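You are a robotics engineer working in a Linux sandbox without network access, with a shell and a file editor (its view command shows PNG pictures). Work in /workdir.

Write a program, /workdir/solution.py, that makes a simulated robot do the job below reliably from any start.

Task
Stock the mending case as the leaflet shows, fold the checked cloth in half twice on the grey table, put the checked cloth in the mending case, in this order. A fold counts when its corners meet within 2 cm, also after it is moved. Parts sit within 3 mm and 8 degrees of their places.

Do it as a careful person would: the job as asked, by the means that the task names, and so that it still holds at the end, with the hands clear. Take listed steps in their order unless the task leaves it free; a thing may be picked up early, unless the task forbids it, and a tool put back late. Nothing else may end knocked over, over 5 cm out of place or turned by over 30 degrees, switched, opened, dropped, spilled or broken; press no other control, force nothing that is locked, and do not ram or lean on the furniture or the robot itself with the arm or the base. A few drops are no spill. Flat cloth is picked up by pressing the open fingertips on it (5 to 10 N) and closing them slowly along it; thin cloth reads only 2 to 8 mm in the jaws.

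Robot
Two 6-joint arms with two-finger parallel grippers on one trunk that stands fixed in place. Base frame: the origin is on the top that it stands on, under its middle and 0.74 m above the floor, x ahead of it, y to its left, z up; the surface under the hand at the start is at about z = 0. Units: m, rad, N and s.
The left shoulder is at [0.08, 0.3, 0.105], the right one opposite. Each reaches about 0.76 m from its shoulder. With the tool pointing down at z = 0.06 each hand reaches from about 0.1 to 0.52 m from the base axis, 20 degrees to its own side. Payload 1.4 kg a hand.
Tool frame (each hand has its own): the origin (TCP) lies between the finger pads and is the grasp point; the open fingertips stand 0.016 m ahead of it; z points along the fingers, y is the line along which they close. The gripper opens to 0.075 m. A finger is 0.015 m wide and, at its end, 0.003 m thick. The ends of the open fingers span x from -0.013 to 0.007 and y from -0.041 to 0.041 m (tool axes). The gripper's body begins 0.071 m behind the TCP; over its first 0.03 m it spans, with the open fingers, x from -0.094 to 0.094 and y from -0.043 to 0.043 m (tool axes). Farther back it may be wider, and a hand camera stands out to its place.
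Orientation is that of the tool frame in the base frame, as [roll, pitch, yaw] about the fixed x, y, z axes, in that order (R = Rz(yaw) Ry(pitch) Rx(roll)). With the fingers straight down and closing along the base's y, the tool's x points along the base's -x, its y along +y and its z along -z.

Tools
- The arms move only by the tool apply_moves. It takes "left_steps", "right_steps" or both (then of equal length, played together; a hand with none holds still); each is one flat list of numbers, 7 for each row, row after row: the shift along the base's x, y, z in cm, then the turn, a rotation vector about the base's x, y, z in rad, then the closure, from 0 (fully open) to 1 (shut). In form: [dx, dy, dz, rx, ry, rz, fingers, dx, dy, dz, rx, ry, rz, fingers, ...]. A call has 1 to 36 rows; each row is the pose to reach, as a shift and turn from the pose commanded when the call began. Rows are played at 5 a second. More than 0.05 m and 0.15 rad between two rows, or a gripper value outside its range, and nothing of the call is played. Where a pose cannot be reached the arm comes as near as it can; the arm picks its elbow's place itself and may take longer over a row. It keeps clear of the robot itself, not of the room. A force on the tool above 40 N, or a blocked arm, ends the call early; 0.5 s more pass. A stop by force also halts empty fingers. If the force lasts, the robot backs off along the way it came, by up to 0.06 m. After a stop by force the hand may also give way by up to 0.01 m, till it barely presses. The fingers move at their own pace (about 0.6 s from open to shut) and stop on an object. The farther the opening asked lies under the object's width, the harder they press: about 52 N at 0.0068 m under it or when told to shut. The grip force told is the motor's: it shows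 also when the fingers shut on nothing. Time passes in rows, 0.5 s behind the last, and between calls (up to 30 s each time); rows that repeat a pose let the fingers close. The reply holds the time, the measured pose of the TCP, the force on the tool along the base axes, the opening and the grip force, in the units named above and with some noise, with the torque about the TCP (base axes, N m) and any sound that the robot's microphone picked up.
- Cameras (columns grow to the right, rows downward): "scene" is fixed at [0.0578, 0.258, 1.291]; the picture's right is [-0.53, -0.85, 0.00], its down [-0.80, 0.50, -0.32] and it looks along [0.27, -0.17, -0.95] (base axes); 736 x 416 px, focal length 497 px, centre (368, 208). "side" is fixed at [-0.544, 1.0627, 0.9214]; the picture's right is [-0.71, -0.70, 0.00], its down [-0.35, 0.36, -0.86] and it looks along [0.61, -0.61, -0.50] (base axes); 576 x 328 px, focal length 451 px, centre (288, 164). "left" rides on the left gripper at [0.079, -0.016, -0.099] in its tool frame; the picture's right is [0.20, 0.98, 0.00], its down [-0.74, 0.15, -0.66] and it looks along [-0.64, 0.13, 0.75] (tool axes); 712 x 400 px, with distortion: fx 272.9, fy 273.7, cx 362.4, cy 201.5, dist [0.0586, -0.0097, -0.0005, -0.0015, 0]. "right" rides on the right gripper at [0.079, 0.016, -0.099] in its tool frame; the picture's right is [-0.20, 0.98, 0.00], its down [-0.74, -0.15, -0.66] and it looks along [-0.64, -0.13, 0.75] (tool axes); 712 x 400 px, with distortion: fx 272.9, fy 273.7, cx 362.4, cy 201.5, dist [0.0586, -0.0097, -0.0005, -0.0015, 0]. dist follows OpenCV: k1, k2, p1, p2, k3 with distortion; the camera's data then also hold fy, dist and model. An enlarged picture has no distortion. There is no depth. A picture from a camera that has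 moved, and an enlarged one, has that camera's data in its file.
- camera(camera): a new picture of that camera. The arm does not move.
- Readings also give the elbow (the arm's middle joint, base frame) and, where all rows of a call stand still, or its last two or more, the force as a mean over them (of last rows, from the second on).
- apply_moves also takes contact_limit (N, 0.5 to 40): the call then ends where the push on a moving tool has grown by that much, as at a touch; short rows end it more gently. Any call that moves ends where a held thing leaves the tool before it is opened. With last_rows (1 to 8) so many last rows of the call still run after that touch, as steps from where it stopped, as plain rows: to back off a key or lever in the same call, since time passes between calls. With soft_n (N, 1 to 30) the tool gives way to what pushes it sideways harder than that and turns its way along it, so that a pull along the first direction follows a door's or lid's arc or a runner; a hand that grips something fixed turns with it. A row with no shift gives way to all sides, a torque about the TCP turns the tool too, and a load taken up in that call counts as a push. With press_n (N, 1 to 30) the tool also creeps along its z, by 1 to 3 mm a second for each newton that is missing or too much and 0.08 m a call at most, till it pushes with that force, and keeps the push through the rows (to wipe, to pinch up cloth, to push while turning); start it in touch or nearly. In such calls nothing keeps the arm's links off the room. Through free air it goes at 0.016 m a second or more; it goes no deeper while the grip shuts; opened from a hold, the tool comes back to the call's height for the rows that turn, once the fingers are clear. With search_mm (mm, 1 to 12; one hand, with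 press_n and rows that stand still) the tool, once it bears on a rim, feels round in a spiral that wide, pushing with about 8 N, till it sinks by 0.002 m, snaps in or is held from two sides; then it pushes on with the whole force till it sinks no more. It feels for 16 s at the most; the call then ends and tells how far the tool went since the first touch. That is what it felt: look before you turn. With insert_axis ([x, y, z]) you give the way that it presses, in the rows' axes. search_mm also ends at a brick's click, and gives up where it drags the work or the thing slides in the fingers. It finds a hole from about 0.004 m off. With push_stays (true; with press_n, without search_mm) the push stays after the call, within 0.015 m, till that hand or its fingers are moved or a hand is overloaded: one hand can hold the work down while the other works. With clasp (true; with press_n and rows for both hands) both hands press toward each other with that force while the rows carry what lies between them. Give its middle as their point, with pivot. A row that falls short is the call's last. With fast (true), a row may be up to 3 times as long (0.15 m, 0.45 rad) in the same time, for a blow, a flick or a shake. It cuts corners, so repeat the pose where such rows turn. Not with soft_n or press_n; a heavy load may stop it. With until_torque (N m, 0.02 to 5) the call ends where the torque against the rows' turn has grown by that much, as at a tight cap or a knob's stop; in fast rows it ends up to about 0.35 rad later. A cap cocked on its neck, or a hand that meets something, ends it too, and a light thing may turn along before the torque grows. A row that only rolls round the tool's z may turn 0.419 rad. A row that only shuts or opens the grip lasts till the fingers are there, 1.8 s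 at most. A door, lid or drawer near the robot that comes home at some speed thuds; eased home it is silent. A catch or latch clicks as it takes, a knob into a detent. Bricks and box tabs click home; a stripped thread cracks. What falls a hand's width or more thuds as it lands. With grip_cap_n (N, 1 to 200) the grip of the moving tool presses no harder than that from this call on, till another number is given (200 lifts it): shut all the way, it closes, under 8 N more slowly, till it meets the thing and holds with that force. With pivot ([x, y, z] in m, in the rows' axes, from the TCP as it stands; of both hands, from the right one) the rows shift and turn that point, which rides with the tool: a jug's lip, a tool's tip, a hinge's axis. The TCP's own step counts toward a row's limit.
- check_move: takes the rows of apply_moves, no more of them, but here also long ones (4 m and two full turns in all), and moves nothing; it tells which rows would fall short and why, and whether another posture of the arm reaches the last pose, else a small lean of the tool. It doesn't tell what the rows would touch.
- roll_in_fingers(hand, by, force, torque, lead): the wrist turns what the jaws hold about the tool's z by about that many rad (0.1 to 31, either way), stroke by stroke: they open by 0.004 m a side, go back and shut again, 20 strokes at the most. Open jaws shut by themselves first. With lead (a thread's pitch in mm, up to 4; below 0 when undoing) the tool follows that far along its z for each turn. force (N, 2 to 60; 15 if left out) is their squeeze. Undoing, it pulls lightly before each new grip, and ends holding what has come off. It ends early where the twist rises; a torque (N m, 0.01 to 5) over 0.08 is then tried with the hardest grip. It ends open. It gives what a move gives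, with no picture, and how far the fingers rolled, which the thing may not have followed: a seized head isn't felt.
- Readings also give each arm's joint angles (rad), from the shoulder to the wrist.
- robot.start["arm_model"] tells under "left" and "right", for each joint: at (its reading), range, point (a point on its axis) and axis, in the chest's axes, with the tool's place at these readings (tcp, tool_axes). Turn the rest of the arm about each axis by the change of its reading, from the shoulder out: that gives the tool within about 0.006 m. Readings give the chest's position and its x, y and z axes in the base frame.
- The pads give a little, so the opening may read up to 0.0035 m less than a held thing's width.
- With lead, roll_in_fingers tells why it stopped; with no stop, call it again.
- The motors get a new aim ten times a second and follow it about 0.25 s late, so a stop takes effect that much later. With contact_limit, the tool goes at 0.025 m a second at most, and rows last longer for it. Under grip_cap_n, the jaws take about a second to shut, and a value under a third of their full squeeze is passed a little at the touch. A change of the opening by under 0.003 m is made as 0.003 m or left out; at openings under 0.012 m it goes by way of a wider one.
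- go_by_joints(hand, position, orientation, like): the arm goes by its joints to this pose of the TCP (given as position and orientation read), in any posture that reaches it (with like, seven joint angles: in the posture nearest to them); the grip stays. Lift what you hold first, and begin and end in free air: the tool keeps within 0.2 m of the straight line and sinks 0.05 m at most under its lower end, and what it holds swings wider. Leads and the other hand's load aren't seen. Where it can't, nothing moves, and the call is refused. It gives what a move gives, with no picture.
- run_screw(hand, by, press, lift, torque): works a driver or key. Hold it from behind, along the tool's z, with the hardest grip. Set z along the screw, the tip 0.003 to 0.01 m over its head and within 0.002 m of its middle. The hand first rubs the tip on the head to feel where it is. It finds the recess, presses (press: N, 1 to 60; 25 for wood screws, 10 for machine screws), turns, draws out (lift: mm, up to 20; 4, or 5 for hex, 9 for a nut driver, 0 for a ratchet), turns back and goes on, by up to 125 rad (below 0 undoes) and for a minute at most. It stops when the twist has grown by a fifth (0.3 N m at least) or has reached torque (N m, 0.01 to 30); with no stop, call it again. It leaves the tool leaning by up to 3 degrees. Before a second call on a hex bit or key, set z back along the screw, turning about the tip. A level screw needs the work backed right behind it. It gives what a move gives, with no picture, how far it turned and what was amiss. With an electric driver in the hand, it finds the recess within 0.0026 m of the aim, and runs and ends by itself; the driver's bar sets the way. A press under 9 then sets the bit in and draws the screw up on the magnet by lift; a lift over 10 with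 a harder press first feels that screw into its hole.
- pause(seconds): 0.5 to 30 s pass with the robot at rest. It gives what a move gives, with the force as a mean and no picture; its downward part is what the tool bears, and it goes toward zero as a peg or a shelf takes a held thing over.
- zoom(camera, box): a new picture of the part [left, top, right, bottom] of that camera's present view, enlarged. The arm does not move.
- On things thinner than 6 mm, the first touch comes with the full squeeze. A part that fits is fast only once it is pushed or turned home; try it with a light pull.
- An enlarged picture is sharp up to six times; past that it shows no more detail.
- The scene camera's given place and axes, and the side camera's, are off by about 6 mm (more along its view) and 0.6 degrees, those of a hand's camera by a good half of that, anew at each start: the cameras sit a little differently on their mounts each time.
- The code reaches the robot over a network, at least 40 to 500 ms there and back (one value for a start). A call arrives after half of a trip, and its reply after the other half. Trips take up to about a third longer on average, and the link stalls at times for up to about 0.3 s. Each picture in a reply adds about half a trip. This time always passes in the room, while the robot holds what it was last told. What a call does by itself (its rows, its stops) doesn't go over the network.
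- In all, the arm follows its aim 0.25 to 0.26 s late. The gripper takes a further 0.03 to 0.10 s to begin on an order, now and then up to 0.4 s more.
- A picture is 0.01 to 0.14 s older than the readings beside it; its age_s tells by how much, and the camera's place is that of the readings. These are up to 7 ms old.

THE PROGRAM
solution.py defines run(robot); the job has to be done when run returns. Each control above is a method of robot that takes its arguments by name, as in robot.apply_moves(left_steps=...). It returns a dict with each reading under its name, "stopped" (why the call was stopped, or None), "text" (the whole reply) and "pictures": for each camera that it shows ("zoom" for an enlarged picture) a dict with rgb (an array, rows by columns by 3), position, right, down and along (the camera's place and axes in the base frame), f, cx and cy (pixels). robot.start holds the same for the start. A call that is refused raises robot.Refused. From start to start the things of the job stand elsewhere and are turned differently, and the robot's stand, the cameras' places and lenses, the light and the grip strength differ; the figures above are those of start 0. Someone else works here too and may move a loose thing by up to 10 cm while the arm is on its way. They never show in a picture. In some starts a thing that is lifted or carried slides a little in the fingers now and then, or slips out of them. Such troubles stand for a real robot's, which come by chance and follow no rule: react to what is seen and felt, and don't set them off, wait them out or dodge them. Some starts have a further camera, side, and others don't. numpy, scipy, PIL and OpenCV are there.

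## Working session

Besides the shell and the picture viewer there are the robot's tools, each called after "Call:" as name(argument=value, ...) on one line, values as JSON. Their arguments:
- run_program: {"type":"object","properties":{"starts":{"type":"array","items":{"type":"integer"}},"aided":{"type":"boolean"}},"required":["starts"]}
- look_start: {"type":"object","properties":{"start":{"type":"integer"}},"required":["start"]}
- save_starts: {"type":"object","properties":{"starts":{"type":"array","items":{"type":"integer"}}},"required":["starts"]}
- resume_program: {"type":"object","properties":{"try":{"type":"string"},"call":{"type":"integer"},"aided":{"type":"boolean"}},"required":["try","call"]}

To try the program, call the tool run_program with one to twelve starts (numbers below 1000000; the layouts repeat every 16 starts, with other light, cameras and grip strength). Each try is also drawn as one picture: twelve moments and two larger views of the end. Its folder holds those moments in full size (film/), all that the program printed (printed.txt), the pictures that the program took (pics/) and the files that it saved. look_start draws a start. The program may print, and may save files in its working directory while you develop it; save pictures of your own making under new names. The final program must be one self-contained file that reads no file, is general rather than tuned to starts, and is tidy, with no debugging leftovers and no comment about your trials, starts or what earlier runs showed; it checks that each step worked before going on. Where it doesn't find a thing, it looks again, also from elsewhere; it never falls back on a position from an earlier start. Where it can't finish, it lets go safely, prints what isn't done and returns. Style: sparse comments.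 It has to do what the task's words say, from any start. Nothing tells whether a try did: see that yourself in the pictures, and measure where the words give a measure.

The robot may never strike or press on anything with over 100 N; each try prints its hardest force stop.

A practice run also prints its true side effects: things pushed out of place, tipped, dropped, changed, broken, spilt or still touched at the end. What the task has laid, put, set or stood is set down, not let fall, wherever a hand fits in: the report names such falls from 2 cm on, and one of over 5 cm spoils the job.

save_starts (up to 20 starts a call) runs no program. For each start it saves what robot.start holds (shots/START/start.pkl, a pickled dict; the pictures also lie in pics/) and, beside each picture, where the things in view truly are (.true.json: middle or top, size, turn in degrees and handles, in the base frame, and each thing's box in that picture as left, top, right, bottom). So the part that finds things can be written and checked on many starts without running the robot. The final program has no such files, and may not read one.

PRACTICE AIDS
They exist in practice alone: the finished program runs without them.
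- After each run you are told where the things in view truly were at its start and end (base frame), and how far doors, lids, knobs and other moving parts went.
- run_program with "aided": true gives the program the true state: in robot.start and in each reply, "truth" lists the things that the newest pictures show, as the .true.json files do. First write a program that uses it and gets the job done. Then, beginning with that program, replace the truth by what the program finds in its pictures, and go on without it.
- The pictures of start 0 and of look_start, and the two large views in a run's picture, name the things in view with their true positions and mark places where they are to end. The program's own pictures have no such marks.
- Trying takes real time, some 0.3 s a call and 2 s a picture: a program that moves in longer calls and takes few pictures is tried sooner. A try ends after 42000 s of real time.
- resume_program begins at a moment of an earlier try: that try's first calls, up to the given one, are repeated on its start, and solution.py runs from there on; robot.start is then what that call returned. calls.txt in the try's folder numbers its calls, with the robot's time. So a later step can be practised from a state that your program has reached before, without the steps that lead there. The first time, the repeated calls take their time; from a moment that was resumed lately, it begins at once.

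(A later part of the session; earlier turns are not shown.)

Call:
run_program(starts=[304,305,306,307,308,309,310,311,312,313,314,315])

```text
start 304: the program ran to its end; ended at 998 s after 653 calls; force stops 0; side effects: none; picture: runs/162_start304/film.png
truly, at the start (base frame, m): cotton spool middle [0.608, -0.289, 0.017], turned -85.0 degrees; cotton spool middle [0.57, -0.341, 0.017], turned -99.0 degrees; cotton spool middle [0.171, -0.197, 0.017], turned 55.0 degrees; cotton spool middle [0.337, -0.315, 0.017], turned 88.0 degrees; cotton spool middle [0.617, -0.213, 0.017], turned -111.0 degrees; pin pot middle [0.293, -0.381, 0.013], turned 149.0 degrees; thimble middle [0.333, -0.47, 0.011], turned -112.0 degrees; needle tube middle [0.398, -0.299, 0.031], turned 33.0 degrees; tape measure middle [0.475, -0.467, 0.008], turned -158.0 degrees; checked cloth middle [0.386, 0.232, 0.001], its own corners [[0.227, 0.417, 0.002], [0.205, 0.084, 0.001], [0.536, 0.055, 0.001], [0.559, 0.388, 0.001]], 100% lying open; grey table top [0.348, 0.08, 0.0], turned -90.0 degrees; mending case top [0.441, -0.142, 0.005], turned -90.0 degrees; mending case middle [0.398, -0.142, 0.017], turned -90.0 degrees; mending kit leaflet middle [0.647, 0.203, 0.143], turned -90.0 degrees
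truly, at the end (base frame, m): cotton spool middle [0.261, -0.052, 0.028], turned -14.0 degrees; cotton spool middle [0.261, -0.096, 0.028], turned -23.0 degrees; cotton spool middle [0.261, -0.142, 0.028], turned 35.0 degrees; cotton spool middle [0.261, -0.187, 0.028], turned 91.0 degrees; cotton spool middle [0.261, -0.232, 0.028], turned -135.0 degrees; pin pot middle [0.301, -0.158, 0.018], turned 169.0 degrees; thimble middle [0.304, -0.051, 0.022], turned -73.0 degrees; needle tube middle [0.303, -0.1, 0.036], turned 71.0 degrees; tape measure middle [0.302, -0.226, 0.013], turned -136.0 degrees; checked cloth middle [0.447, -0.16, 0.011], its own corners [[0.368, -0.091, 0.017], [0.361, -0.084, 0.006], [0.363, -0.084, 0.008], [0.366, -0.087, 0.015]], 26% lying open; grey table top [0.348, 0.08, 0.0], turned -90.0 degrees; mending case top [0.441, -0.142, 0.005], turned -90.0 degrees
Done.

start 305: the program ran to its end; ended at 995 s after 596 calls; force stops 0; side effects: none; picture: runs/162_start305/film.png
truly, at the start (base frame, m): cotton spool middle [0.13, -0.549, 0.017], turned 121.0 degrees; cotton spool middle [0.202, -0.575, 0.017], turned -163.0 degrees; cotton spool middle [0.37, -0.457, 0.017], turned -91.0 degrees; cotton spool middle [0.022, -0.419, 0.017], turned 75.0 degrees; cotton spool middle [0.473, -0.537, 0.017], turned 107.0 degrees; pin pot middle [0.28, -0.479, 0.013], turned 41.0 degrees; thimble middle [0.557, -0.437, 0.011], turned 62.0 degrees; needle tube middle [0.431, -0.588, 0.031], turned 64.0 degrees; tape measure middle [0.617, -0.387, 0.008], turned 70.0 degrees; checked cloth middle [0.334, 0.078, 0.001], its own corners [[0.124, 0.201, 0.002], [0.21, -0.121, 0.001], [0.533, -0.041, 0.001],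 [0.446, 0.281, 0.001]], 100% lying open; grey table top [0.298, -0.07, 0.0], turned -90.0 degrees; mending case top [0.391, -0.292, 0.005], turned -90.0 degrees; mending case middle [0.348, -0.292, 0.017], turned -90.0 degrees; mending kit leaflet middle [0.614, 0.014, 0.143], turned -91.0 degrees
truly, at the end (base frame, m): cotton spool middle [0.212, -0.202, 0.028], turned -88.0 degrees; cotton spool middle [0.211, -0.247, 0.028], turned -35.0 degrees; cotton spool middle [0.211, -0.292, 0.028], turned -85.0 degrees; cotton spool middle [0.212, -0.337, 0.028], turned -176.0 degrees; cotton spool middle [0.211, -0.382, 0.028], turned 146.0 degrees; pin pot middle [0.252, -0.308, 0.018], turned 77.0 degrees; thimble middle [0.254, -0.202, 0.022], turned 85.0 degrees; needle tube middle [0.253, -0.25, 0.036], turned 105.0 degrees; tape measure middle [0.253, -0.377, 0.013], turned 103.0 degrees; checked cloth middle [0.408, -0.304, 0.01], its own corners [[0.34, -0.221, 0.019], [0.335, -0.22, 0.006], [0.337, -0.212, 0.007], [0.339, -0.214, 0.016]], 27% lying open; grey table top [0.298, -0.07, 0.0], turned -90.0 degrees; mending case top [0.391, -0.292, 0.005], turned -90.0 degrees
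Done.

start 306: the program ran to its end; ended at 1101 s after 644 calls; force stops 0; side effects: none; picture: runs/162_start306/film.png
truly, at the start (base frame, m): cotton spool middle [0.306, -0.59, 0.017], turned 42.0 degrees; cotton spool middle [0.118, -0.582, 0.017], turned -128.0 degrees; cotton spool middle [0.396, -0.587, 0.017], turned -150.0 degrees; cotton spool middle [-0.015, -0.398, 0.017], turned 23.0 degrees; cotton spool middle [0.114, -0.524, 0.017], turned 66.0 degrees; pin pot middle [0.403, -0.642, 0.013], turned 72.0 degrees; thimble middle [0.24, -0.616, 0.011], turned 137.0 degrees; needle tube middle [0.537, -0.478, 0.031], turned -17.0 degrees; tape measure middle [0.127, -0.659, 0.008], turned 171.0 degrees; checked cloth middle [0.277, -0.04, 0.001], its own corners [[0.059, 0.07, 0.002], [0.166, -0.246, 0.001], [0.483, -0.146, 0.001], [0.377, 0.17, 0.001]], 100% lying open; grey table top [0.298, -0.17, 0.0], turned -90.0 degrees; mending case top [0.391, -0.392, 0.005], turned -90.0 degrees; mending case middle [0.348, -0.392, 0.017], turned -90.0 degrees; mending kit leaflet middle [0.613, -0.023, 0.143], turned -88.0 degrees
truly, at the end (base frame, m): cotton spool middle [0.211, -0.302, 0.028], turned 163.0 degrees; cotton spool middle [0.211, -0.347, 0.028], turned 17.0 degrees; cotton spool middle [0.211, -0.392, 0.028], turned -156.0 degrees; cotton spool middle [0.211, -0.437, 0.028], turned 167.0 degrees; cotton spool middle [0.211, -0.482, 0.028], turned 125.0 degrees; pin pot middle [0.252, -0.408, 0.018], turned 105.0 degrees; thimble middle [0.253, -0.302, 0.022], turned -163.0 degrees; needle tube middle [0.253, -0.35, 0.036], turned -27.0 degrees; tape measure middle [0.252, -0.476, 0.013], turned 71.0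 degrees; checked cloth middle [0.407, -0.406, 0.01], its own corners [[0.339, -0.322, 0.019], [0.336, -0.323, 0.006], [0.339, -0.315, 0.006], [0.336, -0.318, 0.017]], 27% lying open; grey table top [0.298, -0.17, 0.0], turned -90.0 degrees; mending case top [0.391, -0.392, 0.005], turned -90.0 degrees; mending case middle [0.348, -0.392, 0.017], turned -90.0 degrees
Done.

start 307: the program ran to its end; ended at 1067 s after 607 calls; force stops 0; side effects: none; picture: runs/162_start307/film.png
truly, at the start (base frame, m): cotton spool middle [0.429, -0.584, 0.017], turned 102.0 degrees; cotton spool middle [0.557, -0.492, 0.017], turned -61.0 degrees; cotton spool middle [0.473, -0.566, 0.017], turned -85.0 degrees; cotton spool middle [-0.007, -0.446, 0.017], turned 120.0 degrees; cotton spool middle [0.31, -0.71, 0.017], turned 102.0 degrees; pin pot middle [0.603, -0.441, 0.013], turned -161.0 degrees; thimble middle [0.214, -0.69, 0.011], turned 23.0 degrees; needle tube middle [0.584, -0.56, 0.031], turned -131.0 degrees; tape measure middle [0.243, -0.606, 0.008], turned 13.0 degrees; checked cloth middle [0.323, -0.017, 0.001], its own corners [[0.105, 0.092, 0.002], [0.213, -0.224, 0.001], [0.529, -0.122, 0.001], [0.421, 0.194, 0.001]], 100% lying open; grey table top [0.298, -0.17, 0.0], turned -90.0 degrees; mending case top [0.391, -0.392, 0.005], turned -90.0 degrees; mending kit leaflet middle [0.614, 0.011, 0.143], turned -91.0 degrees; mending case middle [0.348, -0.392, 0.017], turned -90.0 degrees
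truly, at the end (base frame, m): cotton spool middle [0.211, -0.302, 0.028], turned -141.0 degrees; cotton spool middle [0.212, -0.347, 0.028], turned -121.0 degrees; cotton spool middle [0.21, -0.392, 0.028], turned -126.0 degrees; cotton spool middle [0.211, -0.437, 0.028], turned 172.0 degrees; cotton spool middle [0.211, -0.482, 0.028], turned 47.0 degrees; pin pot middle [0.253, -0.408, 0.018], turned -131.0 degrees; thimble middle [0.253, -0.302, 0.022], turned 43.0 degrees; needle tube middle [0.253, -0.35, 0.036], turned -141.0 degrees; tape measure middle [0.253, -0.477, 0.013], turned -79.0 degrees; checked cloth middle [0.398, -0.389, 0.01], its own corners [[0.322, -0.309, 0.016], [0.32, -0.314, 0.006], [0.319, -0.307, 0.008], [0.321, -0.305, 0.015]], 27% lying open; grey table top [0.298, -0.17, 0.0], turned -90.0 degrees; mending case top [0.391, -0.392, 0.005], turned -90.0 degrees; mending kit leaflet middle [0.614, 0.011, 0.143], turned -91.0 degrees; mending case middle [0.348, -0.392, 0.017], turned -90.0 degrees
Done.

start 308: the program ran to its end; ended at 1070 s after 697 calls; force stops 0; side effects: none; picture: runs/162_start308/film.png
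truly, at the start (base frame, m): cotton spool middle [0.238, -0.55, 0.017], turned -22.0 degrees; cotton spool middle [0.297, -0.564, 0.017], turned -26.0 degrees; cotton spool middle [0.179, -0.671, 0.017], turned -90.0 degrees; cotton spool middle [0.074, -0.525, 0.017], turned -172.0 degrees; cotton spool middle [0.421, -0.557, 0.017], turned 168.0 degrees; pin pot middle [0.36, -0.617, 0.013], turned -133.0 degrees; thimble middle [0.366, -0.712, 0.011], turned -142.0 degrees; needle tube middle [0.007, -0.447, 0.031], turned -57.0 degrees; tape measure middle [0.113, -0.59, 0.008], turned 7.0 degrees; checked cloth middle [0.284, -0.082, 0.001], its own corners [[0.092, 0.068, 0.002], [0.136, -0.263, 0.001], [0.466, -0.226, 0.001], [0.423, 0.105, 0.001]], 100% lying open; grey table top [0.298, -0.17, 0.0], turned -90.0 degrees; mending case top [0.391, -0.392, 0.005], turned -90.0 degrees; mending case middle [0.348, -0.392, 0.017], turned -90.0 degrees; mending kit leaflet middle [0.611, -0.083, 0.143], turned -89.0 degrees
truly, at the end (base frame, m): cotton spool middle [0.211, -0.302, 0.028], turned 109.0 degrees; cotton spool middle [0.211, -0.347, 0.028], turned 61.0 degrees; cotton spool middle [0.211, -0.392, 0.028], turned -65.0 degrees; cotton spool middle [0.211, -0.437, 0.028], turned 180.0 degrees; cotton spool middle [0.211, -0.482, 0.028], turned 144.0 degrees; pin pot middle [0.252, -0.408, 0.018], turned -93.0 degrees; thimble middle [0.253, -0.302, 0.022], turned -113.0 degrees; needle tube middle [0.007, -0.447, 0.031], turned -57.0 degrees; tape measure middle [0.251, -0.476, 0.013], turned 83.0 degrees; checked cloth middle [0.399, -0.397, 0.01], its own corners [[0.327, -0.319, 0.018], [0.324, -0.317, 0.006], [0.326, -0.309, 0.006],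 [0.326, -0.311, 0.018]], 27% lying open; grey table top [0.298, -0.17, 0.0], turned -90.0 degrees; mending case top [0.391, -0.392, 0.005], turned -90.0 degrees; mending kit leaflet middle [0.611, -0.083, 0.143], turned -89.0 degrees; mending case middle [0.348, -0.392, 0.017], turned -90.0 degrees
Not done: set the needle tube in its place (it was not found)

start 309: the program ran to its end; ended at 1575 s after 882 calls; force stops 0; side effects: none; picture: runs/162_start309/film.png
truly, at the start (base frame, m): cotton spool middle [0.391, -0.34, 0.017], turned 119.0 degrees; cotton spool middle [0.42, -0.41, 0.017], turned 96.0 degrees; cotton spool middle [0.271, -0.38, 0.017], turned 52.0 degrees; cotton spool middle [0.318, -0.478, 0.017], turned -21.0 degrees; cotton spool middle [0.153, -0.262, 0.017], turned 86.0 degrees; pin pot middle [0.335, -0.321, 0.013], turned 126.0 degrees; thimble middle [0.583, -0.333, 0.011], turned 71.0 degrees; needle tube middle [0.445, -0.316, 0.031], turned 153.0 degrees; tape measure middle [0.223, -0.44, 0.008], turned 131.0 degrees; checked cloth middle [0.365, 0.21, 0.001], its own corners [[0.146, 0.317, 0.002], [0.257, 0.003, 0.001], [0.572, 0.107, 0.001], [0.461, 0.422, 0.001]], 100% lying open; grey table top [0.348, 0.08, 0.0], turned -90.0 degrees; mending case top [0.441, -0.142, 0.005], turned -90.0 degrees; mending case middle [0.398, -0.142, 0.017], turned -90.0 degrees; mending kit leaflet middle [0.662, 0.301, 0.143], turned -94.0 degrees
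truly, at the end (base frame, m): cotton spool middle [0.261, -0.051, 0.028], turned -154.0 degrees; cotton spool middle [0.261, -0.096, 0.028], turned -179.0 degrees; cotton spool middle [0.261, -0.142, 0.028], turned 67.0 degrees; cotton spool middle [0.261, -0.186, 0.028], turned -36.0 degrees; cotton spool middle [0.261, -0.231, 0.028], turned 93.0 degrees; pin pot middle [0.302, -0.158, 0.018], turned 132.0 degrees; thimble middle [0.303, -0.051, 0.022], turned 100.0 degrees; needle tube middle [0.303, -0.099, 0.036], turned -164.0 degrees; tape measure middle [0.304, -0.226, 0.016], turned -175.0 degrees; checked cloth middle [0.45, -0.162, 0.011], its own corners [[0.361, -0.115, 0.019], [0.363, -0.077, 0.007], [0.368, -0.076, 0.008], [0.378, -0.125, 0.017]], 28% lying open; grey table top [0.348, 0.08, 0.0], turned -90.0 degrees; mending case top [0.441, -0.142, 0.005], turned -90.0 degrees
Not done: set the tape measure in its place (stopped in row 7 (right hand): the held thing left the tool; the commanded pose is now the measured one)

start 310: the program ran to its end; ended at 1527 s after 988 calls; force stops 0; side effects: none; picture: runs/162_start310/film.png
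truly, at the start (base frame, m): cotton spool middle [0.381, -0.362, 0.017], turned -148.0 degrees; cotton spool middle [0.199, -0.219, 0.017], turned 176.0 degrees; cotton spool middle [0.358, -0.48, 0.017], turned -150.0 degrees; cotton spool middle [0.137, -0.377, 0.017], turned 28.0 degrees; cotton spool middle [0.444, -0.449, 0.017], turned 179.0 degrees; pin pot middle [0.237, -0.303, 0.013], turned 19.0 degrees; thimble middle [0.129, -0.243, 0.011], turned -41.0 degrees; needle tube middle [0.496, -0.3, 0.031], turned -67.0 degrees; tape measure middle [0.555, -0.318, 0.008], turned -37.0 degrees; checked cloth middle [0.4, 0.235, 0.001], its own corners [[0.222, 0.401, 0.002], [0.237, 0.067, 0.001], [0.569, 0.076, 0.001], [0.554, 0.409, 0.001]], 100% lying open; grey table top [0.348, 0.08, 0.0], turned -90.0 degrees; mending case top [0.441, -0.142, 0.005], turned -90.0 degrees; mending case middle [0.398, -0.142, 0.017], turned -90.0 degrees; mending kit leaflet middle [0.666, 0.253, 0.143], turned -89.0 degrees
truly, at the end (base frame, m): cotton spool middle [0.256, -0.048, 0.028], turned -60.0 degrees; cotton spool middle [0.255, -0.093, 0.028], turned -85.0 degrees; cotton spool middle [0.262, -0.14, 0.045], turned -174.0 degrees; cotton spool middle [0.255, -0.183, 0.028], turned 34.0 degrees; cotton spool middle [0.254, -0.228, 0.028], turned -140.0 degrees; pin pot middle [0.296, -0.154, 0.018], turned 51.0 degrees; thimble middle [0.298, -0.049, 0.022], turned 94.0 degrees; needle tube middle [0.297, -0.096, 0.036], turned -28.0 degrees; tape measure middle [0.295, -0.222, 0.013], turned -64.0 degrees; checked cloth middle [0.446, -0.154, 0.01], its own corners [[0.379, -0.071, 0.018], [0.379, -0.064, 0.006], [0.383, -0.056, 0.007], [0.38, -0.064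, 0.016]], 28% lying open; grey table top [0.348, 0.08, 0.0], turned -90.0 degrees; mending case top [0.435, -0.14, 0.005], turned -91.0 degrees; mending kit leaflet middle [0.666, 0.253, 0.143], turned -89.0 degrees
Not done: set the teal spool in its place (it cannot be reached)

start 311: the program ran to its end; ended at 1117 s after 649 calls; force stops 0; side effects: none; picture: runs/162_start311/film.png
truly, at the start (base frame, m): cotton spool middle [0.441, -0.6, 0.017], turned -95.0 degrees; cotton spool middle [0.147, -0.521, 0.017], turned 120.0 degrees; cotton spool middle [0.236, -0.677, 0.017], turned 146.0 degrees; cotton spool middle [0.244, -0.601, 0.017], turned -98.0 degrees; cotton spool middle [0.414, -0.747, 0.017], turned 89.0 degrees; pin pot middle [0.501, -0.676, 0.013], turned -132.0 degrees; thimble middle [0.056, -0.623, 0.011], turned -115.0 degrees; needle tube middle [0.384, -0.668, 0.031], turned -120.0 degrees; tape measure middle [0.061, -0.472, 0.008], turned 27.0 degrees; checked cloth middle [0.305, -0.073, 0.001], its own corners [[0.126, 0.091, 0.002], [0.143, -0.242, 0.001], [0.476, -0.231, 0.001], [0.458, 0.102, 0.001]], 100% lying open; grey table top [0.298, -0.17, 0.0], turned -90.0 degrees; mending case top [0.391, -0.392, 0.005], turned -90.0 degrees; mending case middle [0.348, -0.392, 0.017], turned -90.0 degrees; mending kit leaflet middle [0.61, -0.077, 0.143], turned -88.0 degrees
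truly, at the end (base frame, m): cotton spool middle [0.211, -0.302, 0.028], turned -134.0 degrees; cotton spool middle [0.211, -0.347, 0.028], turned -98.0 degrees; cotton spool middle [0.211, -0.392, 0.028], turned 155.0 degrees; cotton spool middle [0.21, -0.437, 0.028], turned -128.0 degrees; cotton spool middle [0.21, -0.482, 0.028], turned 157.0 degrees; pin pot middle [0.251, -0.407, 0.018], turned -76.0 degrees; thimble middle [0.254, -0.302, 0.022], turned -26.0 degrees; needle tube middle [0.253, -0.35, 0.036], turned -104.0 degrees; tape measure middle [0.252, -0.476, 0.013], turned -29.0 degrees; checked cloth middle [0.397, -0.393, 0.01], its own corners [[0.325, -0.312, 0.019], [0.323, -0.311, 0.006], [0.323, -0.303, 0.008], [0.325, -0.309, 0.018]], 27% lying open; grey table top [0.298, -0.17, 0.0], turned -90.0 degrees; mending case top [0.391, -0.392, 0.005], turned -90.0 degrees
Done.

start 312: the program ran to its end; ended at 957 s after 649 calls; force stops 0; side effects: none; picture: runs/162_start312/film.png
truly, at the start (base frame, m): cotton spool middle [0.224, -0.436, 0.017], turned 161.0 degrees; cotton spool middle [0.141, -0.548, 0.017], turned 29.0 degrees; cotton spool middle [0.245, -0.538, 0.017], turned 99.0 degrees; cotton spool middle [0.599, -0.375, 0.017], turned 159.0 degrees; cotton spool middle [0.349, -0.529, 0.017], turned -36.0 degrees; pin pot middle [0.399, -0.422, 0.013], turned 82.0 degrees; thimble middle [0.494, -0.403, 0.011], turned -43.0 degrees; needle tube middle [0.197, -0.478, 0.031], turned 24.0 degrees; tape measure middle [0.031, -0.447, 0.008], turned 172.0 degrees; checked cloth middle [0.335, 0.129, 0.001], its own corners [[0.145, 0.28, 0.002], [0.186, -0.051, 0.001], [0.516, -0.016, 0.001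], [0.475, 0.315, 0.001]], 100% lying open; grey table top [0.298, -0.02, 0.0], turned -90.0 degrees; mending case top [0.391, -0.242, 0.005], turned -90.0 degrees; mending kit leaflet middle [0.611, 0.156, 0.143], turned -86.0 degrees; mending case middle [0.348, -0.242, 0.017], turned -90.0 degrees
truly, at the end (base frame, m): cotton spool middle [0.212, -0.152, 0.028], turned -81.0 degrees; cotton spool middle [0.211, -0.197, 0.028], turned 109.0 degrees; cotton spool middle [0.211, -0.242, 0.028], turned 144.0 degrees; cotton spool middle [0.211, -0.287, 0.028], turned 93.0 degrees; cotton spool middle [0.211, -0.332, 0.028], turned 36.0 degrees; pin pot middle [0.252, -0.258, 0.018], turned 105.0 degrees; thimble middle [0.253, -0.151, 0.022], turned 10.0 degrees; needle tube middle [0.253, -0.2, 0.036], turned 110.0 degrees; tape measure middle [0.252, -0.326, 0.013], turned -71.0 degrees; checked cloth middle [0.413, -0.254, 0.01], its own corners [[0.339, -0.18, 0.016], [0.335, -0.175, 0.006], [0.347, -0.159, 0.007], [0.336, -0.171, 0.016]], 28% lying open; grey table top [0.298, -0.02, 0.0], turned -90.0 degrees; mending case top [0.391, -0.242, 0.005], turned -90.0 degrees; mending kit leaflet middle [0.611, 0.156, 0.143], turned -86.0 degrees
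Done.

start 313: the program ran to its end; ended at 911 s after 606 calls; force stops 0; side effects: none; picture: runs/162_start313/film.png
truly, at the start (base frame, m): cotton spool middle [0.367, -0.557, 0.017], turned -92.0 degrees; cotton spool middle [0.422, -0.606, 0.017], turned 103.0 degrees; cotton spool middle [0.454, -0.67, 0.017], turned 170.0 degrees; cotton spool middle [0.14, -0.508, 0.017], turned 2.0 degrees; cotton spool middle [0.188, -0.489, 0.017], turned 12.0 degrees; pin pot middle [0.661, -0.443, 0.013], turned 84.0 degrees; thimble middle [0.395, -0.515, 0.011], turned 91.0 degrees; needle tube middle [0.45, -0.559, 0.031], turned -173.0 degrees; tape measure middle [0.298, -0.525, 0.008], turned -175.0 degrees; checked cloth middle [0.336, 0.042, 0.001], its own corners [[0.105, 0.118, 0.002], [0.256, -0.179, 0.001], [0.555, -0.034, 0.001], [0.404, 0.264, 0.001]], 100% lying open; grey table top [0.348, -0.12, 0.0], turned -90.0 degrees; mending case top [0.441, -0.342, 0.005], turned -90.0 degrees; mending kit leaflet middle [0.66, 0.069, 0.143], turned -92.0 degrees; mending case middle [0.398, -0.342, 0.017], turned -90.0 degrees
truly, at the end (base frame, m): cotton spool middle [0.262, -0.252, 0.028], turned -51.0 degrees; cotton spool middle [0.261, -0.297, 0.028], turned -149.0 degrees; cotton spool middle [0.262, -0.342, 0.028], turned 173.0 degrees; cotton spool middle [0.261, -0.387, 0.028], turned 69.0 degrees; cotton spool middle [0.262, -0.432, 0.028], turned 24.0 degrees; pin pot middle [0.303, -0.358, 0.018], turned 113.0 degrees; thimble middle [0.304, -0.252, 0.022], turned 80.0 degrees; needle tube middle [0.303, -0.3, 0.036], turned -140.0 degrees; tape measure middle [0.302, -0.425, 0.013], turned -143.0 degrees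; checked cloth middle [0.446, -0.339, 0.01], its own corners [[0.37, -0.261, 0.018], [0.369, -0.263, 0.006], [0.374, -0.254, 0.006], [0.367, -0.257, 0.016]], 28% lying open; grey table top [0.348, -0.12, 0.0], turned -90.0 degrees; mending case top [0.441, -0.342, 0.005], turned -90.0 degrees; mending case middle [0.398, -0.342, 0.017], turned -90.0 degrees
Done.

start 314: the program ran to its end; ended at 948 s after 651 calls; force stops 0; side effects: none; picture: runs/162_start314/film.png
truly, at the start (base frame, m): cotton spool middle [0.123, -0.439, 0.017], turned -124.0 degrees; cotton spool middle [0.41, -0.429, 0.017], turned -116.0 degrees; cotton spool middle [0.235, -0.405, 0.017], turned 1.0 degrees; cotton spool middle [0.623, -0.323, 0.017], turned -165.0 degrees; cotton spool middle [0.309, -0.442, 0.017], turned -82.0 degrees; pin pot middle [0.337, -0.519, 0.013], turned -90.0 degrees; thimble middle [0.503, -0.441, 0.011], turned 87.0 degrees; needle tube middle [0.338, -0.589, 0.031], turned 54.0 degrees; tape measure middle [0.554, -0.508, 0.008], turned -115.0 degrees; checked cloth middle [0.332, 0.099, 0.001], its own corners [[0.164, 0.275, 0.002], [0.159, -0.059, 0.001], [0.492, -0.07, 0.001], [0.496, 0.264, 0.001]], 100% lying open; grey table top [0.348, -0.02, 0.0], turned -90.0 degrees; mending case top [0.441, -0.242, 0.005], turned -90.0 degrees; mending kit leaflet middle [0.666, 0.09, 0.143], turned -88.0 degrees; mending case middle [0.398, -0.242, 0.017], turned -90.0 degrees
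truly, at the end (base frame, m): cotton spool middle [0.261, -0.152, 0.028], turned 53.0 degrees; cotton spool middle [0.262, -0.197, 0.028], turned -28.0 degrees; cotton spool middle [0.262, -0.242, 0.028], turned 22.0 degrees; cotton spool middle [0.261, -0.287, 0.028], turned -90.0 degrees; cotton spool middle [0.261, -0.332, 0.028], turned -60.0 degrees; pin pot middle [0.303, -0.257, 0.018], turned -62.0 degrees; thimble middle [0.303, -0.152, 0.022], turned 136.0 degrees; needle tube middle [0.303, -0.2, 0.036], turned 44.0 degrees; tape measure middle [0.303, -0.325, 0.013], turned -98.0 degrees; checked cloth middle [0.459, -0.261, 0.011], its own corners [[0.377, -0.186, 0.021], [0.373, -0.194, 0.006], [0.379, -0.184, 0.007], [0.378, -0.187, 0.016]], 27% lying open; grey table top [0.348, -0.02, 0.0], turned -90.0 degrees; mending case top [0.441, -0.242, 0.005], turned -90.0 degrees; mending case middle [0.398, -0.242, 0.017], turned -90.0 degrees; mending kit leaflet middle [0.666, 0.09, 0.143], turned -88.0 degrees
Done.

start 315: the program ran to its end; ended at 1111 s after 638 calls; force stops 0; side effects: none; picture: runs/162_start315/film.png
truly, at the start (base frame, m): cotton spool middle [0.531, -0.618, 0.017], turned 7.0 degrees; cotton spool middle [0.054, -0.442, 0.017], turned -139.0 degrees; cotton spool middle [0.25, -0.578, 0.017], turned -179.0 degrees; cotton spool middle [0.106, -0.578, 0.017], turned 72.0 degrees; cotton spool middle [0.043, -0.569, 0.017], turned -162.0 degrees; pin pot middle [0.345, -0.66, 0.013], turned -10.0 degrees; thimble middle [0.105, -0.484, 0.011], turned 62.0 degrees; needle tube middle [0.322, -0.599, 0.031], turned 141.0 degrees; tape measure middle [0.41, -0.603, 0.008], turned 149.0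 degrees; checked cloth middle [0.322, -0.073, 0.001], its own corners [[0.147, 0.096, 0.002], [0.156, -0.238, 0.001], [0.489, -0.235, 0.001], [0.479, 0.099, 0.001]], 100% lying open; grey table top [0.298, -0.17, 0.0], turned -90.0 degrees; mending case top [0.391, -0.392, 0.005], turned -90.0 degrees; mending case middle [0.348, -0.392, 0.017], turned -90.0 degrees; mending kit leaflet middle [0.611, -0.036, 0.143], turned -88.0 degrees
truly, at the end (base frame, m): cotton spool middle [0.211, -0.302, 0.028], turned -33.0 degrees; cotton spool middle [0.211, -0.348, 0.028], turned -101.0 degrees; cotton spool middle [0.211, -0.392, 0.028], turned -171.0 degrees; cotton spool middle [0.211, -0.438, 0.028], turned 64.0 degrees; cotton spool middle [0.211, -0.482, 0.028], turned -79.0 degrees; pin pot middle [0.252, -0.408, 0.018], turned 40.0 degrees; thimble middle [0.254, -0.302, 0.022], turned 153.0 degrees; needle tube middle [0.253, -0.35, 0.036], turned 176.0 degrees; tape measure middle [0.252, -0.477, 0.013], turned 113.0 degrees; checked cloth middle [0.394, -0.39, 0.011], its own corners [[0.305, -0.318, 0.01], [0.331, -0.296, 0.006], [0.333, -0.3, 0.008], [0.328, -0.302, 0.012]], 28% lying open; grey table top [0.298, -0.17, 0.0], turned -90.0 degrees; mending case top [0.391, -0.392, 0.005], turned -90.0 degrees; mending case middle [0.348, -0.392, 0.017], turned -90.0 degrees; mending kit leaflet middle [0.611, -0.036, 0.143], turned -88.0 degrees
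Not done: the corners of the folded cloth may not meet within 2 cm
```

```bash
cd /workdir && cp solution.py old/solution_162.py; ls runs/162_start308 runs/162_start308/pics | head -30; cat runs/162_start308/printed.txt; sed -n 1,12p runs/162_start308/calls.txt | cut -c1-220; cat src/8_run.py
```

```text
runs/162_start308:
calls.txt
film
film.png
pics
printed.txt
solution.py

runs/162_start308/pics:
000_left.json
000_left.png
000_right.json
000_right.png
000_scene.json
000_scene.png
000_side.json
000_side.png
001_scene.json
001_scene.png
002_left.json
002_left.png
003_right.json
003_right.png
004_zoom.json
004_zoom.png
008_zoom.json
008_zoom.png
009_zoom.json
009_zoom.png
014_zoom.json
Not done: set the needle tube in its place (it was not found)
1 0.1 s camera
2 0.2 s camera
3 0.4 s camera
4 0.5 s zoom
5 2.5 s check_move
6 7.0 s apply_moves
7 7.1 s zoom
8 7.5 s zoom
9 10.7 s apply_moves
10 10.9 s check_move
11 13.9 s apply_moves
12 13.9 s zoom


# ----------------------------------------------------------------- the job

def run(robot):
    rig = Rig(robot)
    ahead, faults = ['stock the case', 'fold the cloth twice', 'put the cloth in the case'], []
    try:
        learn_room(rig)
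        faults += Stocker(rig).stock_all()
        ahead.pop(0)
        folder = Folder(rig)
        save_state(folder, rig, 'stocked')  #D
        for step in (folder.fold_twice, folder.stow):
            folder.persist(step)
            ahead.pop(0)
        if folder.sheet.folds(.025, .85) != 2:
            faults.append('the corners of the folded cloth may not meet within 2 cm')
    except SETBACKS as trouble:
        faults.append(f'{", ".join(ahead)} ({trouble})')
    dev('END', faults)  #D
    print('Not done: ' + '; '.join(faults) if faults else 'Done.')
```

```bash
cd /workdir && cat src/6_stock.py
```

```text
# ---------------------------------------------------------------- stocking

ORDER = ('pin pot', 'tape measure', 'thimble', 'needle tube', 'teal', 'orange', 'pink', 'grey', 'brown')
PINCH = np.array([0, 0, .009])
PARTS_MIDDLE = np.array([.1, -.18, 0])


def around(part, spare):
    return part.middle + grid(*[[-1, 1]] * 3) * (abs(part.axis) * part.shape.height / 2 + part.shape.radius * .7 + spare)


def standing_lean(axes):
    """The lean of the hand at which a held part with this axis stands upright."""
    return np.arctan2(-axes[..., 0], -axes[..., 2])


class Stocker:
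    """Finds the parts and sets them into the case with the right hand."""

    def __init__(self, rig):
        self.rig, self.room, self.arm = rig, rig.room, rig.right
        self.spots = self.room.free_spots(.003)
        self.unseen = np.ones(len(self.spots))
        self.searches = self.failures = 0
        self.fallen = None

    def known(self, name):
        return next((part for part in self.room.parts if part.known and part.name == name), None)

    def detect(self, view, spots):
        """Parts that stand near the spots, and the fallen one however it lies."""
        view = view.reduced(2500 / np.median(view.scale(spots)))
        parts = [part for name in ORDER for part in find_standing(view, name, spots)]
        if self.fallen and not self.known(self.fallen.name):
            parts += find_fallen(view, self.fallen.name, spots)
        for part in parts:
            sunk = self.room.grounded(part.middle)[2] + part.shape.resting_height(part.axis) - part.middle[2]
            part.foot = part.foot + (view.eye - part.middle) * sunk.clip(0) / (view.eye - part.middle)[2]
            if part.name in THREADS:
                part.name = thread_of(view, part)
                part.shape = SHAPES[part.name]
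        return distinct(parts)

    def note(self, view, within=np.inf):
        """Add what is new in the view to the room."""
        near = (norm(self.spots - view.eye) < within) & view.shows(view.project(self.spots + .02 * Z))
        self.unseen[near] *= .2
        if not self.fallen or self.known(self.fallen.name):
            near &= self.spots[:, 2] == 0
        for part in self.detect(view, self.spots[near]) if near.any() else ():
            if part.merit > .38 and not any(old.distance(part.middle) < .006 or old.hides(part.middle[None], view.eye)
                                            for old in self.room.parts):
                self.room.parts.append(part)
                dev('noted', part)  #D

    def search(self):
        """Look where least has been seen, in turn with the scene camera and with the hand."""
        arm, case = self.arm, self.room.case
        centre, radius = (self.fallen.foot, .1 + .03 * self.searches) if self.fallen else (apply(case, PARTS_MIDDLE), .45)
        interest = self.unseen * np.exp(-(norm(self.spots - centre) / radius) ** 4)
        sample = self.rig.random.choice(self.spots, 300, p=interest / interest.sum())
        if self.searches % 3 == 0:
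            arm.stand_aside(sample)
            for spot in [centre] if self.fallen and not self.searches else apply(case, grid([-.08, .25], [-.16], [0])):
                self.note(self.rig.look(spot + grid([-.19, .19], [-.22, .22], [0])))
        else:
            tools = np.concatenate([arm.viewpoints(spot, (.24, .34), 25, .03) for spot in sample[:30]])
            tools = tools[tools[:, 2, 3] > .11]
            covered = arm.sees(tools, sample) & (norm(sample - place(tools @ arm.mount)[:, None]) < .4)
            arm.go_to_any(tools[np.argsort(-covered.sum(1))])
            self.note(arm.look(sample if self.fallen else None), .5)
        self.searches += 1

    def face(self, part):
        """Go where the hand camera has a close and slanting view of the part."""
        arm = self.arm
        tools = arm.viewpoints(part.middle, (.19, .3), 600)
        tools = tools[tools[:, 2, 3] > .1]
        eyes = place(tools @ arm.mount)
        steepness = np.maximum(unit(eyes - part.middle)[:, 2] - .8, 0)
        arm.go_to_any(tools[np.argsort(arm.effort(tools) + 40 * steepness - 6 * self.room.in_sight(part, eyes))])

    def inspect(self, part):
        """Name a part from near by, or strike it off."""
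        self.face(part)
        self.room.parts.remove(part)
        spots = self.room.grounded(part.foot + grid(span(.018, .003), span(.018, .003), [0]))
        found = self.detect(self.arm.look(around(part, .025)), spots)
        dev('inspected', part, found)  #D
        sure = [new for new in found if new.merit > (.42 if new is found[0] else .55) and (new.upright or new is found[0])]
        for new in sure[::-1]:
            for old in self.room.parts:
                old.known &= old.name != new.name
            self.room.parts[:] = [old for old in self.room.parts if norm(old.middle - new.middle) > .017
                                  and (old.upright or old.known or old.merit > new.merit - .1)] + [new]
            new.known = True

    def find(self, name):
        def likelihood(part):
            return part.merit + (part.name == name) + 2 * (part.name in THREADS and name in THREADS or part.name == name)

        last_search = min(self.searches + 9, 24)
        for _ in range(40):
            if self.known(name):
                return self.known(name)
            doubtful = [part for part in self.room.parts if not part.known and likelihood(part) > 2]
            if doubtful:
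                self.inspect(max(doubtful, key=likelihood))
            elif self.searches < last_search:
                self.search()
            else:
                break
        self.fallen = self.fallen or Part(name, apply(self.room.case, PARTS_MIDDLE))
        raise Trouble('it was not found')

    def seat(self, name, mouth=False):
        x, y, top, bottom = SEATS[name]
        return apply(self.room.case, [x, y, top if mouth else bottom])

    def holds(self, part, leans, spare, without=None):
        """Tool poses that hold a part, with their leans and costs, the cheapest first."""
        arm, outward = self.arm, heading(self.arm.outward(part.foot))
        point = part.foot + (part.shape.reach + TIP - PINCH[2]) * Z if part.upright else part.middle + .003 * Z
        turns = span(2 if part.upright else 3.1, .1)
        turns, leans = grid(turns[abs(hand_down(outward + turns)[:, :, 1] @ part.axis) < .45], leans).T
        matrices = hand_down(outward + turns, leans)
        tools = pose(point - matrices @ PINCH, matrices)
        room = np.min([arm.clearance(each, part.shape.width + spare, without=without)
                       for each in (tools, backed(tools, .025), backed(tools, .05), shifted(tools, .04 * Z))], 0)
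        strain = np.nan_to_num(np.maximum(-.62 - backward(arm.root, tools)[:, 2], 0))
        costs = 2 * abs(leans - .1) + .4 * abs(turns) + .02 / np.clip(room, 1e-4, .012) + 20 * strain
        if part is without:
            costs += 3 * ~self.room.in_sight(part, place(tools @ arm.mount))
        if not part.upright:
            axes = np.array([part.righted(-matrix[:, 2]).axis @ matrix for matrix in matrices])
            costs += 40 * abs(standing_lean(axes) - .15) + 30 * abs(axes[:, 1])
        order = [i for i in np.argsort(costs) if room[i] > .001]
        return tools[order], leans[order], costs[order]

    def grasps(self, part):
        """Grasps and their openings, first those in which the part can go straight to its seat."""
        for all_leans in (np.arange(-.5, .81, .1), np.arange(-.55, 1, .025)):
            _, leans, costs = self.holds(Part(part.name, self.seat(part.name)), all_leans, .008, part)
            seat_costs = dict(zip(leans[::-1], costs[::-1]))
            options = [(cost + seat_costs.get(lean, 50) + .02 / spare + self.failures * self.rig.random.uniform(0, 4), tool, spare)
                       for spare in (.028, .016) for tool, lean, cost in zip(*self.holds(part, all_leans, spare, part))]
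            for _, tool, spare in sorted(options, key=lambda option: option[0]):
                yield tool, part.shape.width + spare

    def approach(self, part):
        """Bring the open hand behind a grasp that the robot's own check passes, and return that grasp."""
        arm, refused = self.arm, []
        for grasp, opening in self.grasps(part):
            if len(refused) < 10 and all(norm(rotvec(grasp @ inverse(other))) > .12 for other in refused):
                dev('grasp', backward(self.arm.root, grasp), 'lean', np.arccos(min(1, -grasp[2, 2])), opening)  #D
                arm.set_opening(opening)
                if arm.gets_to(backed(grasp, .05)) and self.rig.allows({arm: line(arm.goal, shifted(grasp, -.003 * Z), .01)}):
                    return grasp
                refused.append(grasp)
        raise Trouble('it cannot be reached')

    def sight(self, part, reach):
        """Find the part anew with the hand camera and return its shift; it is struck off if it has gone."""
        view = self.arm.look(around(part, reach + .006))
        rough = view.reduced(2500 / view.scale(part.middle))
        guess = best_guess(rough, part.name, part.foot + grid(span(reach, .002), span(reach, .002), [0]), part.axis)
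        if part.upright:
            guess = best_guess(rough, part.name, guess.foot + grid(span(.003, .0005), span(.003, .0005), [0]), part.axis)
        else:
            guess = closed_in(rough, guess, .003)
        fitted = fit_part(view, guess, .003, .002) if guess.merit > .2 else guess
        dev('sighted', part, guess, fitted)  #D
        if fitted.merit < .35:
            self.room.parts.remove(part)
            self.lose(part)
            raise Trouble('it is no longer where it was')
        shift, part.foot, part.axis = fitted.middle - part.middle, fitted.foot, fitted.axis
        return shift

    def pick(self, part):
        arm = self.arm
        grasp = self.approach(part)
        self.note(arm.look(), .28)
        grasp = shifted(grasp, self.sight(part, .016))
        if arm.clearance([grasp], without=part)[0] < -.004:
            raise Trouble('something is in the way')
        arm.glide(backed(grasp, .045))
        arm.settle(grasp, .01)
        for _ in range(3):
            grasp = shifted(grasp, self.sight(part, .008))
            miss = apply(inverse(grasp) @ arm.tool, PINCH) - PINCH
            dev('grasp miss', miss * 1000)  #D
            if (abs(miss) < .002).all():
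                break
            arm.settle(shifted(arm.goal, -grasp[:3, :3] @ miss))
        arm.set_opening(part.shape.width - .002, 5, grip_cap_n=25)
        arm.set_opening(0, 1)
        if abs(arm.gap - part.shape.width + .001) > .005:
            raise Trouble('the fingers did not close on it')
        self.room.parts.remove(part)
        self.fallen = None
        arm.held = held = part.moved(inverse(arm.tool)).righted(-Z)
        held.foot, held.axis = held.foot * [1, 0, 1], unit(held.axis * [1, 0, 1])
        self.check_hold()
        arm.glide(arm.raised(arm.goal, .022 + .7 * self.room.grounded(part.foot)[2]), .008)

    def holding(self):
        return self.arm.gap > self.arm.held.shape.width - .006 and self.arm.read('finger_force') > 3

    def check_hold(self):
        """Measure how the part sits in the fingers."""
        arm, held = self.arm, self.arm.held
        if not self.holding():
            raise Trouble('it slipped out of the fingers')
        view = arm.look(around(held.moved(arm.tool), .008))
        fitted = fit_part(view, held.moved(arm.tool), 3e-5, .001)
        if fitted.merit < .62:
            dev('not as held', fitted.moved(inverse(arm.tool)))  #D
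            slides = grid(span(.012, .0015), span(.6, .075), span(.018, .0015))
            axes = rot(slides * Y) @ held.axis
            feet = held.middle + slides * [1, 0, 1] - axes * held.shape.height / 2
            guess = best_guess(view.reduced(2000 / view.scale(fitted.middle)), held.name, apply(arm.tool, feet),
                               axes @ arm.tool[:3, :3].T)
            slid = max((fit_part(view, each, .0003, .02) for each in (fitted, guess)), key=lambda part: part.merit)
            if slid.merit > fitted.merit + .12:
                fitted = slid
        dev('held', fitted.moved(inverse(arm.tool)), level=1 if norm(fitted.foot - held.moved(arm.tool).foot) > .0004 else 2)  #D
        if fitted.merit < .3:
            raise Trouble('it is not seen in the fingers')
        arm.held = fitted.moved(inverse(arm.tool))

    def see_case(self, last):
        """The case's frame as the arm has it in its present posture."""
        arm = self.arm
        view, held = arm.look(), [arm.held.moved(arm.tool)] if arm.held else []
        for doubt in (.002, .005) if last is not self.room.case else (.004, .0015):
            camera = fit_case(view, last, doubt, self.room.parts + held)
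            if camera is not None:
                return view.frame @ inverse(camera)
        raise Trouble('the case is not where it was')

    def held_in_case(self, case):
        """The held part in the case's frame, and that frame seen anew."""
        self.check_hold()
        case = self.see_case(case)
        part = self.arm.held.moved(inverse(case) @ self.arm.tool)
        dev('in case', part, 'off', (part.foot - SEATS[part.name][:3]) * 1000, 'drift', (apply(case, SEATS[part.name][:3]) - self.seat(part.name, True)) * 1000)  #D
        return part, case

    def standing_poses(self, spot, most_lean=PI):
        """Tool poses that stand the held part on the spot, the best first, and the room round them."""
        arm, held = self.arm, self.arm.held
        turns = span(2, .1)
        matrices = hand_down(heading(arm.outward(spot)) + turns, np.clip(standing_lean(held.axis), -most_lean, most_lean))
        tools = pose(spot + held.shape.resting_height(matrices @ (held.axis * [1, 0, 1])) * Z - matrices @ held.middle, matrices)
        room = np.min([arm.clearance(each, held.shape.width + .008)
                       for each in (tools, backed(tools, .025), backed(tools, .05), shifted(tools, .04 * Z))], 0)
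        # What the hand cannot tip far enough is set down crosswise, to be taken from its other end.
        strain = abs(abs(turns) - 1.6 * (standing_lean(held.axis) < -.7))
        order = [i for i in np.argsort(.4 * strain + .02 / np.clip(room, 1e-4, .012)) if room[i] > -.001]
        return tools[order], room[order]

    def push_down(self, depth, case):
        self.arm.quiver(line(self.arm.goal, shifted(self.arm.goal, -depth * Z), .001 if depth < .011 else .002, rows=6), 1.15)
        return self.held_in_case(case)

    def insert(self):
        arm, name = self.arm, self.arm.held.name
        x, y, top, bottom = SEATS[name]
        dev_drop(self)  #D
        arm.go_to_any(shifted(self.standing_poses(self.seat(name))[0], (top - bottom + .016) * Z))
        part, case = self.held_in_case(self.room.case)
        for _ in range(3):
            upright = rot(case[:3, :3] @ np.cross(part.axis, Z))
            hover = pose(apply(case, [x, y, top + .004]), upright) @ pose(-apply(case, part.foot)) @ arm.tool
            if arm.clearance([hover, shifted(hover, (bottom - top - .004) * Z)]).min() < -.003:
                raise Trouble('it has turned in the fingers')
            arm.settle(hover)
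            part, case = self.held_in_case(case)
            if part.axis[2] > np.cos(.035):
                break
        hover = shifted(hover, case[:3, :3] @ ([x, y, top + .003] - part.foot))
        for attempt in range(12):
            arm.settle(hover)
            part, case = self.push_down(.0105, case)
            if .001 < top - part.foot[2] < .0035:
                part, case = self.push_down(.004, case)
            if part.foot[2] < top - .003:
                break
            if part.axis[2] < np.cos(.12) or norm(part.foot - [x, y, top]) > .008:
                raise Trouble('it has slid in the fingers')
            eye = apply(inverse(case), place(arm.tool @ arm.mount))
            on_rim = eye + (part.foot - eye) * (top - .0003 - eye[2]) / (part.foot[2] - eye[2])
            scatter = rot(2.4 * attempt * Z) @ X * .0005 * np.sqrt(max(attempt - 1, 0))
            hover = shifted(hover, case[:3, :3] @ flat([x, y, top] - on_rim + scatter) * (.6 if attempt else .8))
            dev('on rim', (on_rim - [x, y, top]) * 1000)  #D
        else:
            raise Trouble('it does not go in')
        dev('PECKS', name, attempt + 1)  #D
        for _ in range(3):
            part, case = self.push_down(part.foot[2] - bottom + .004, case)
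            if part.foot[2] < bottom + .0015:
                break
        arm.glide(shifted(arm.goal, (arm.tool[2, 3] - arm.goal[2, 3]) * Z))
        part = self.release()
        if not self.sits(part, case):
            self.face(part)
            if not self.sits(part, self.room.case):
                raise Trouble('it does not sit in its place')
        part.foot, part.axis = self.seat(name), Z

    def sits(self, part, case):
        case, seat = self.see_case(case), self.seat(part.name)
        view = self.arm.look(around(part, .008))
        view.frame = self.room.case @ inverse(case) @ view.frame
        seen = fit_part(view, Part(part.name, seat), .0001, .02)
        dev('SEATED', seen, (seen.foot - seat) * 1000)  #D
        return seen.merit > .4 and norm(seen.foot - seat) < .0017 and seen.axis[2] > np.cos(.1)

    def release(self):
        arm, part = self.arm, self.arm.held.moved(self.arm.tool)
        arm.held, part.known = None, True
        self.room.parts.append(part)
        arm.set_opening(part.shape.width + .01, 3)
        arm.withdraw()
        if norm(place(arm.goal) - place(arm.tool)) > .009:
            arm.retake_aim()
        return part

    def set_aside(self):
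        """Stand the held part, as upright as the hand can, on a free spot within easy reach."""
        arm, room = self.arm, self.room
        spots = self.spots[(self.unseen < .3) & (apply(inverse(room.case), self.spots)[:, 1] < .06)][::23]
        ease = (np.minimum(room.distance(flat(spots) + .03 * Z), .06) - .5 * abs(norm(spots - flat(place(arm.root))) - .3)
                - .1 * norm(spots - place(arm.tool)) + room.on_table(spots, .05))
        for lean in np.arange(min(abs(standing_lean(arm.held.axis)), 1.1), -.01, -.07):
            choices = (self.standing_poses(spot, lean) for spot in spots[np.argsort(-ease)[:300:10]])
            tools = [tools[0] for tools, clear in choices if len(tools) and clear[0] > .001]
            if tools:
                break
        else:
            raise Trouble('there is no room to set it down')
        arm.go_to_any(shifted(np.array(tools), .02 * Z))
        self.check_hold()
        part = arm.held.moved(arm.tool)
        spot = room.grounded(part.middle)
        dev('ASIDE', spot, 'lean', standing_lean(arm.held.axis), lean)  #D
        arm.quiver(line(arm.goal, shifted(arm.tool, spot + (part.shape.resting_height(part.axis) - .003) * Z - part.middle), .002), 1)
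        part = self.release()
        if part.axis[2] < .995:
            part.foot, part.axis, part.known, self.fallen = spot, Z, False, part
            self.lose(part)

    def recover(self):
        """Get the hand free and empty after a step that did not work."""
        arm = self.arm
        self.rig.call('pause', seconds=.5)
        if norm(place(arm.goal) - place(arm.tool)) > .009 or arm.halted:
            arm.retake_aim()
        if arm.held is not None and self.holding():
            arm.glide(arm.raised(arm.goal, .03), .008)
            with suppress(Trouble):
                self.check_hold()
            self.set_aside()
            return
        if arm.held is not None:
            self.fallen, arm.held = Part(arm.held.name, self.room.grounded(tip(arm.tool))), None
            self.lose(self.fallen)
        if arm.tool[2, 3] < .07:
            arm.set_opening(min(arm.gap + .012, OPEN))
            arm.withdraw()

    def lose(self, part):
        dev('LOST', part)  #D
        self.unseen[norm(self.spots - part.foot) < .13], self.searches = 1, 0

    def fell_home(self):
        """Whether the fallen part has dropped into its seat."""
        part = Part(self.fallen.name, self.seat(self.fallen.name))
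        if norm(self.fallen.foot - part.foot) > .05:
            return False
        self.face(part)
        if not self.sits(part, self.room.case):
            return False
        self.room.parts[:] = [old for old in self.room.parts if norm(old.middle - part.middle) > .017] + [part]
        part.known = True
        return True

    def stock(self, name):
        """Set a part in its place. Returns the fault if that cannot be done."""
        save_state(self, self.rig, name[:4].strip())  #D
        self.fallen, self.searches = None, 0
        for self.failures in range(10):
            try:
                if self.failures:
                    self.recover()
                    follow_case(self.rig)
                if not (self.fallen and self.fell_home()):
                    self.pick(self.find(name))
                    self.insert()
                return None
            except SETBACKS as trouble:
                reason = trouble
                dev('TROUBLE', name, repr(reason), [(x.name, x.lineno) for x in traceback.extract_tb(trouble.__traceback__)][1:4])  #D
        with suppress(*SETBACKS):
            self.recover()
        return f'set the {name}{" spool" * (name in THREADS)} in its place ({reason})'

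    def stock_all(self):
        """Stock the case in the leaflet's order. Returns what could not be done."""
        while len(self.room.parts) < len(ORDER) and self.searches < 5:
            self.search()
        return [fault for fault in map(self.stock, ORDER) if fault]
```

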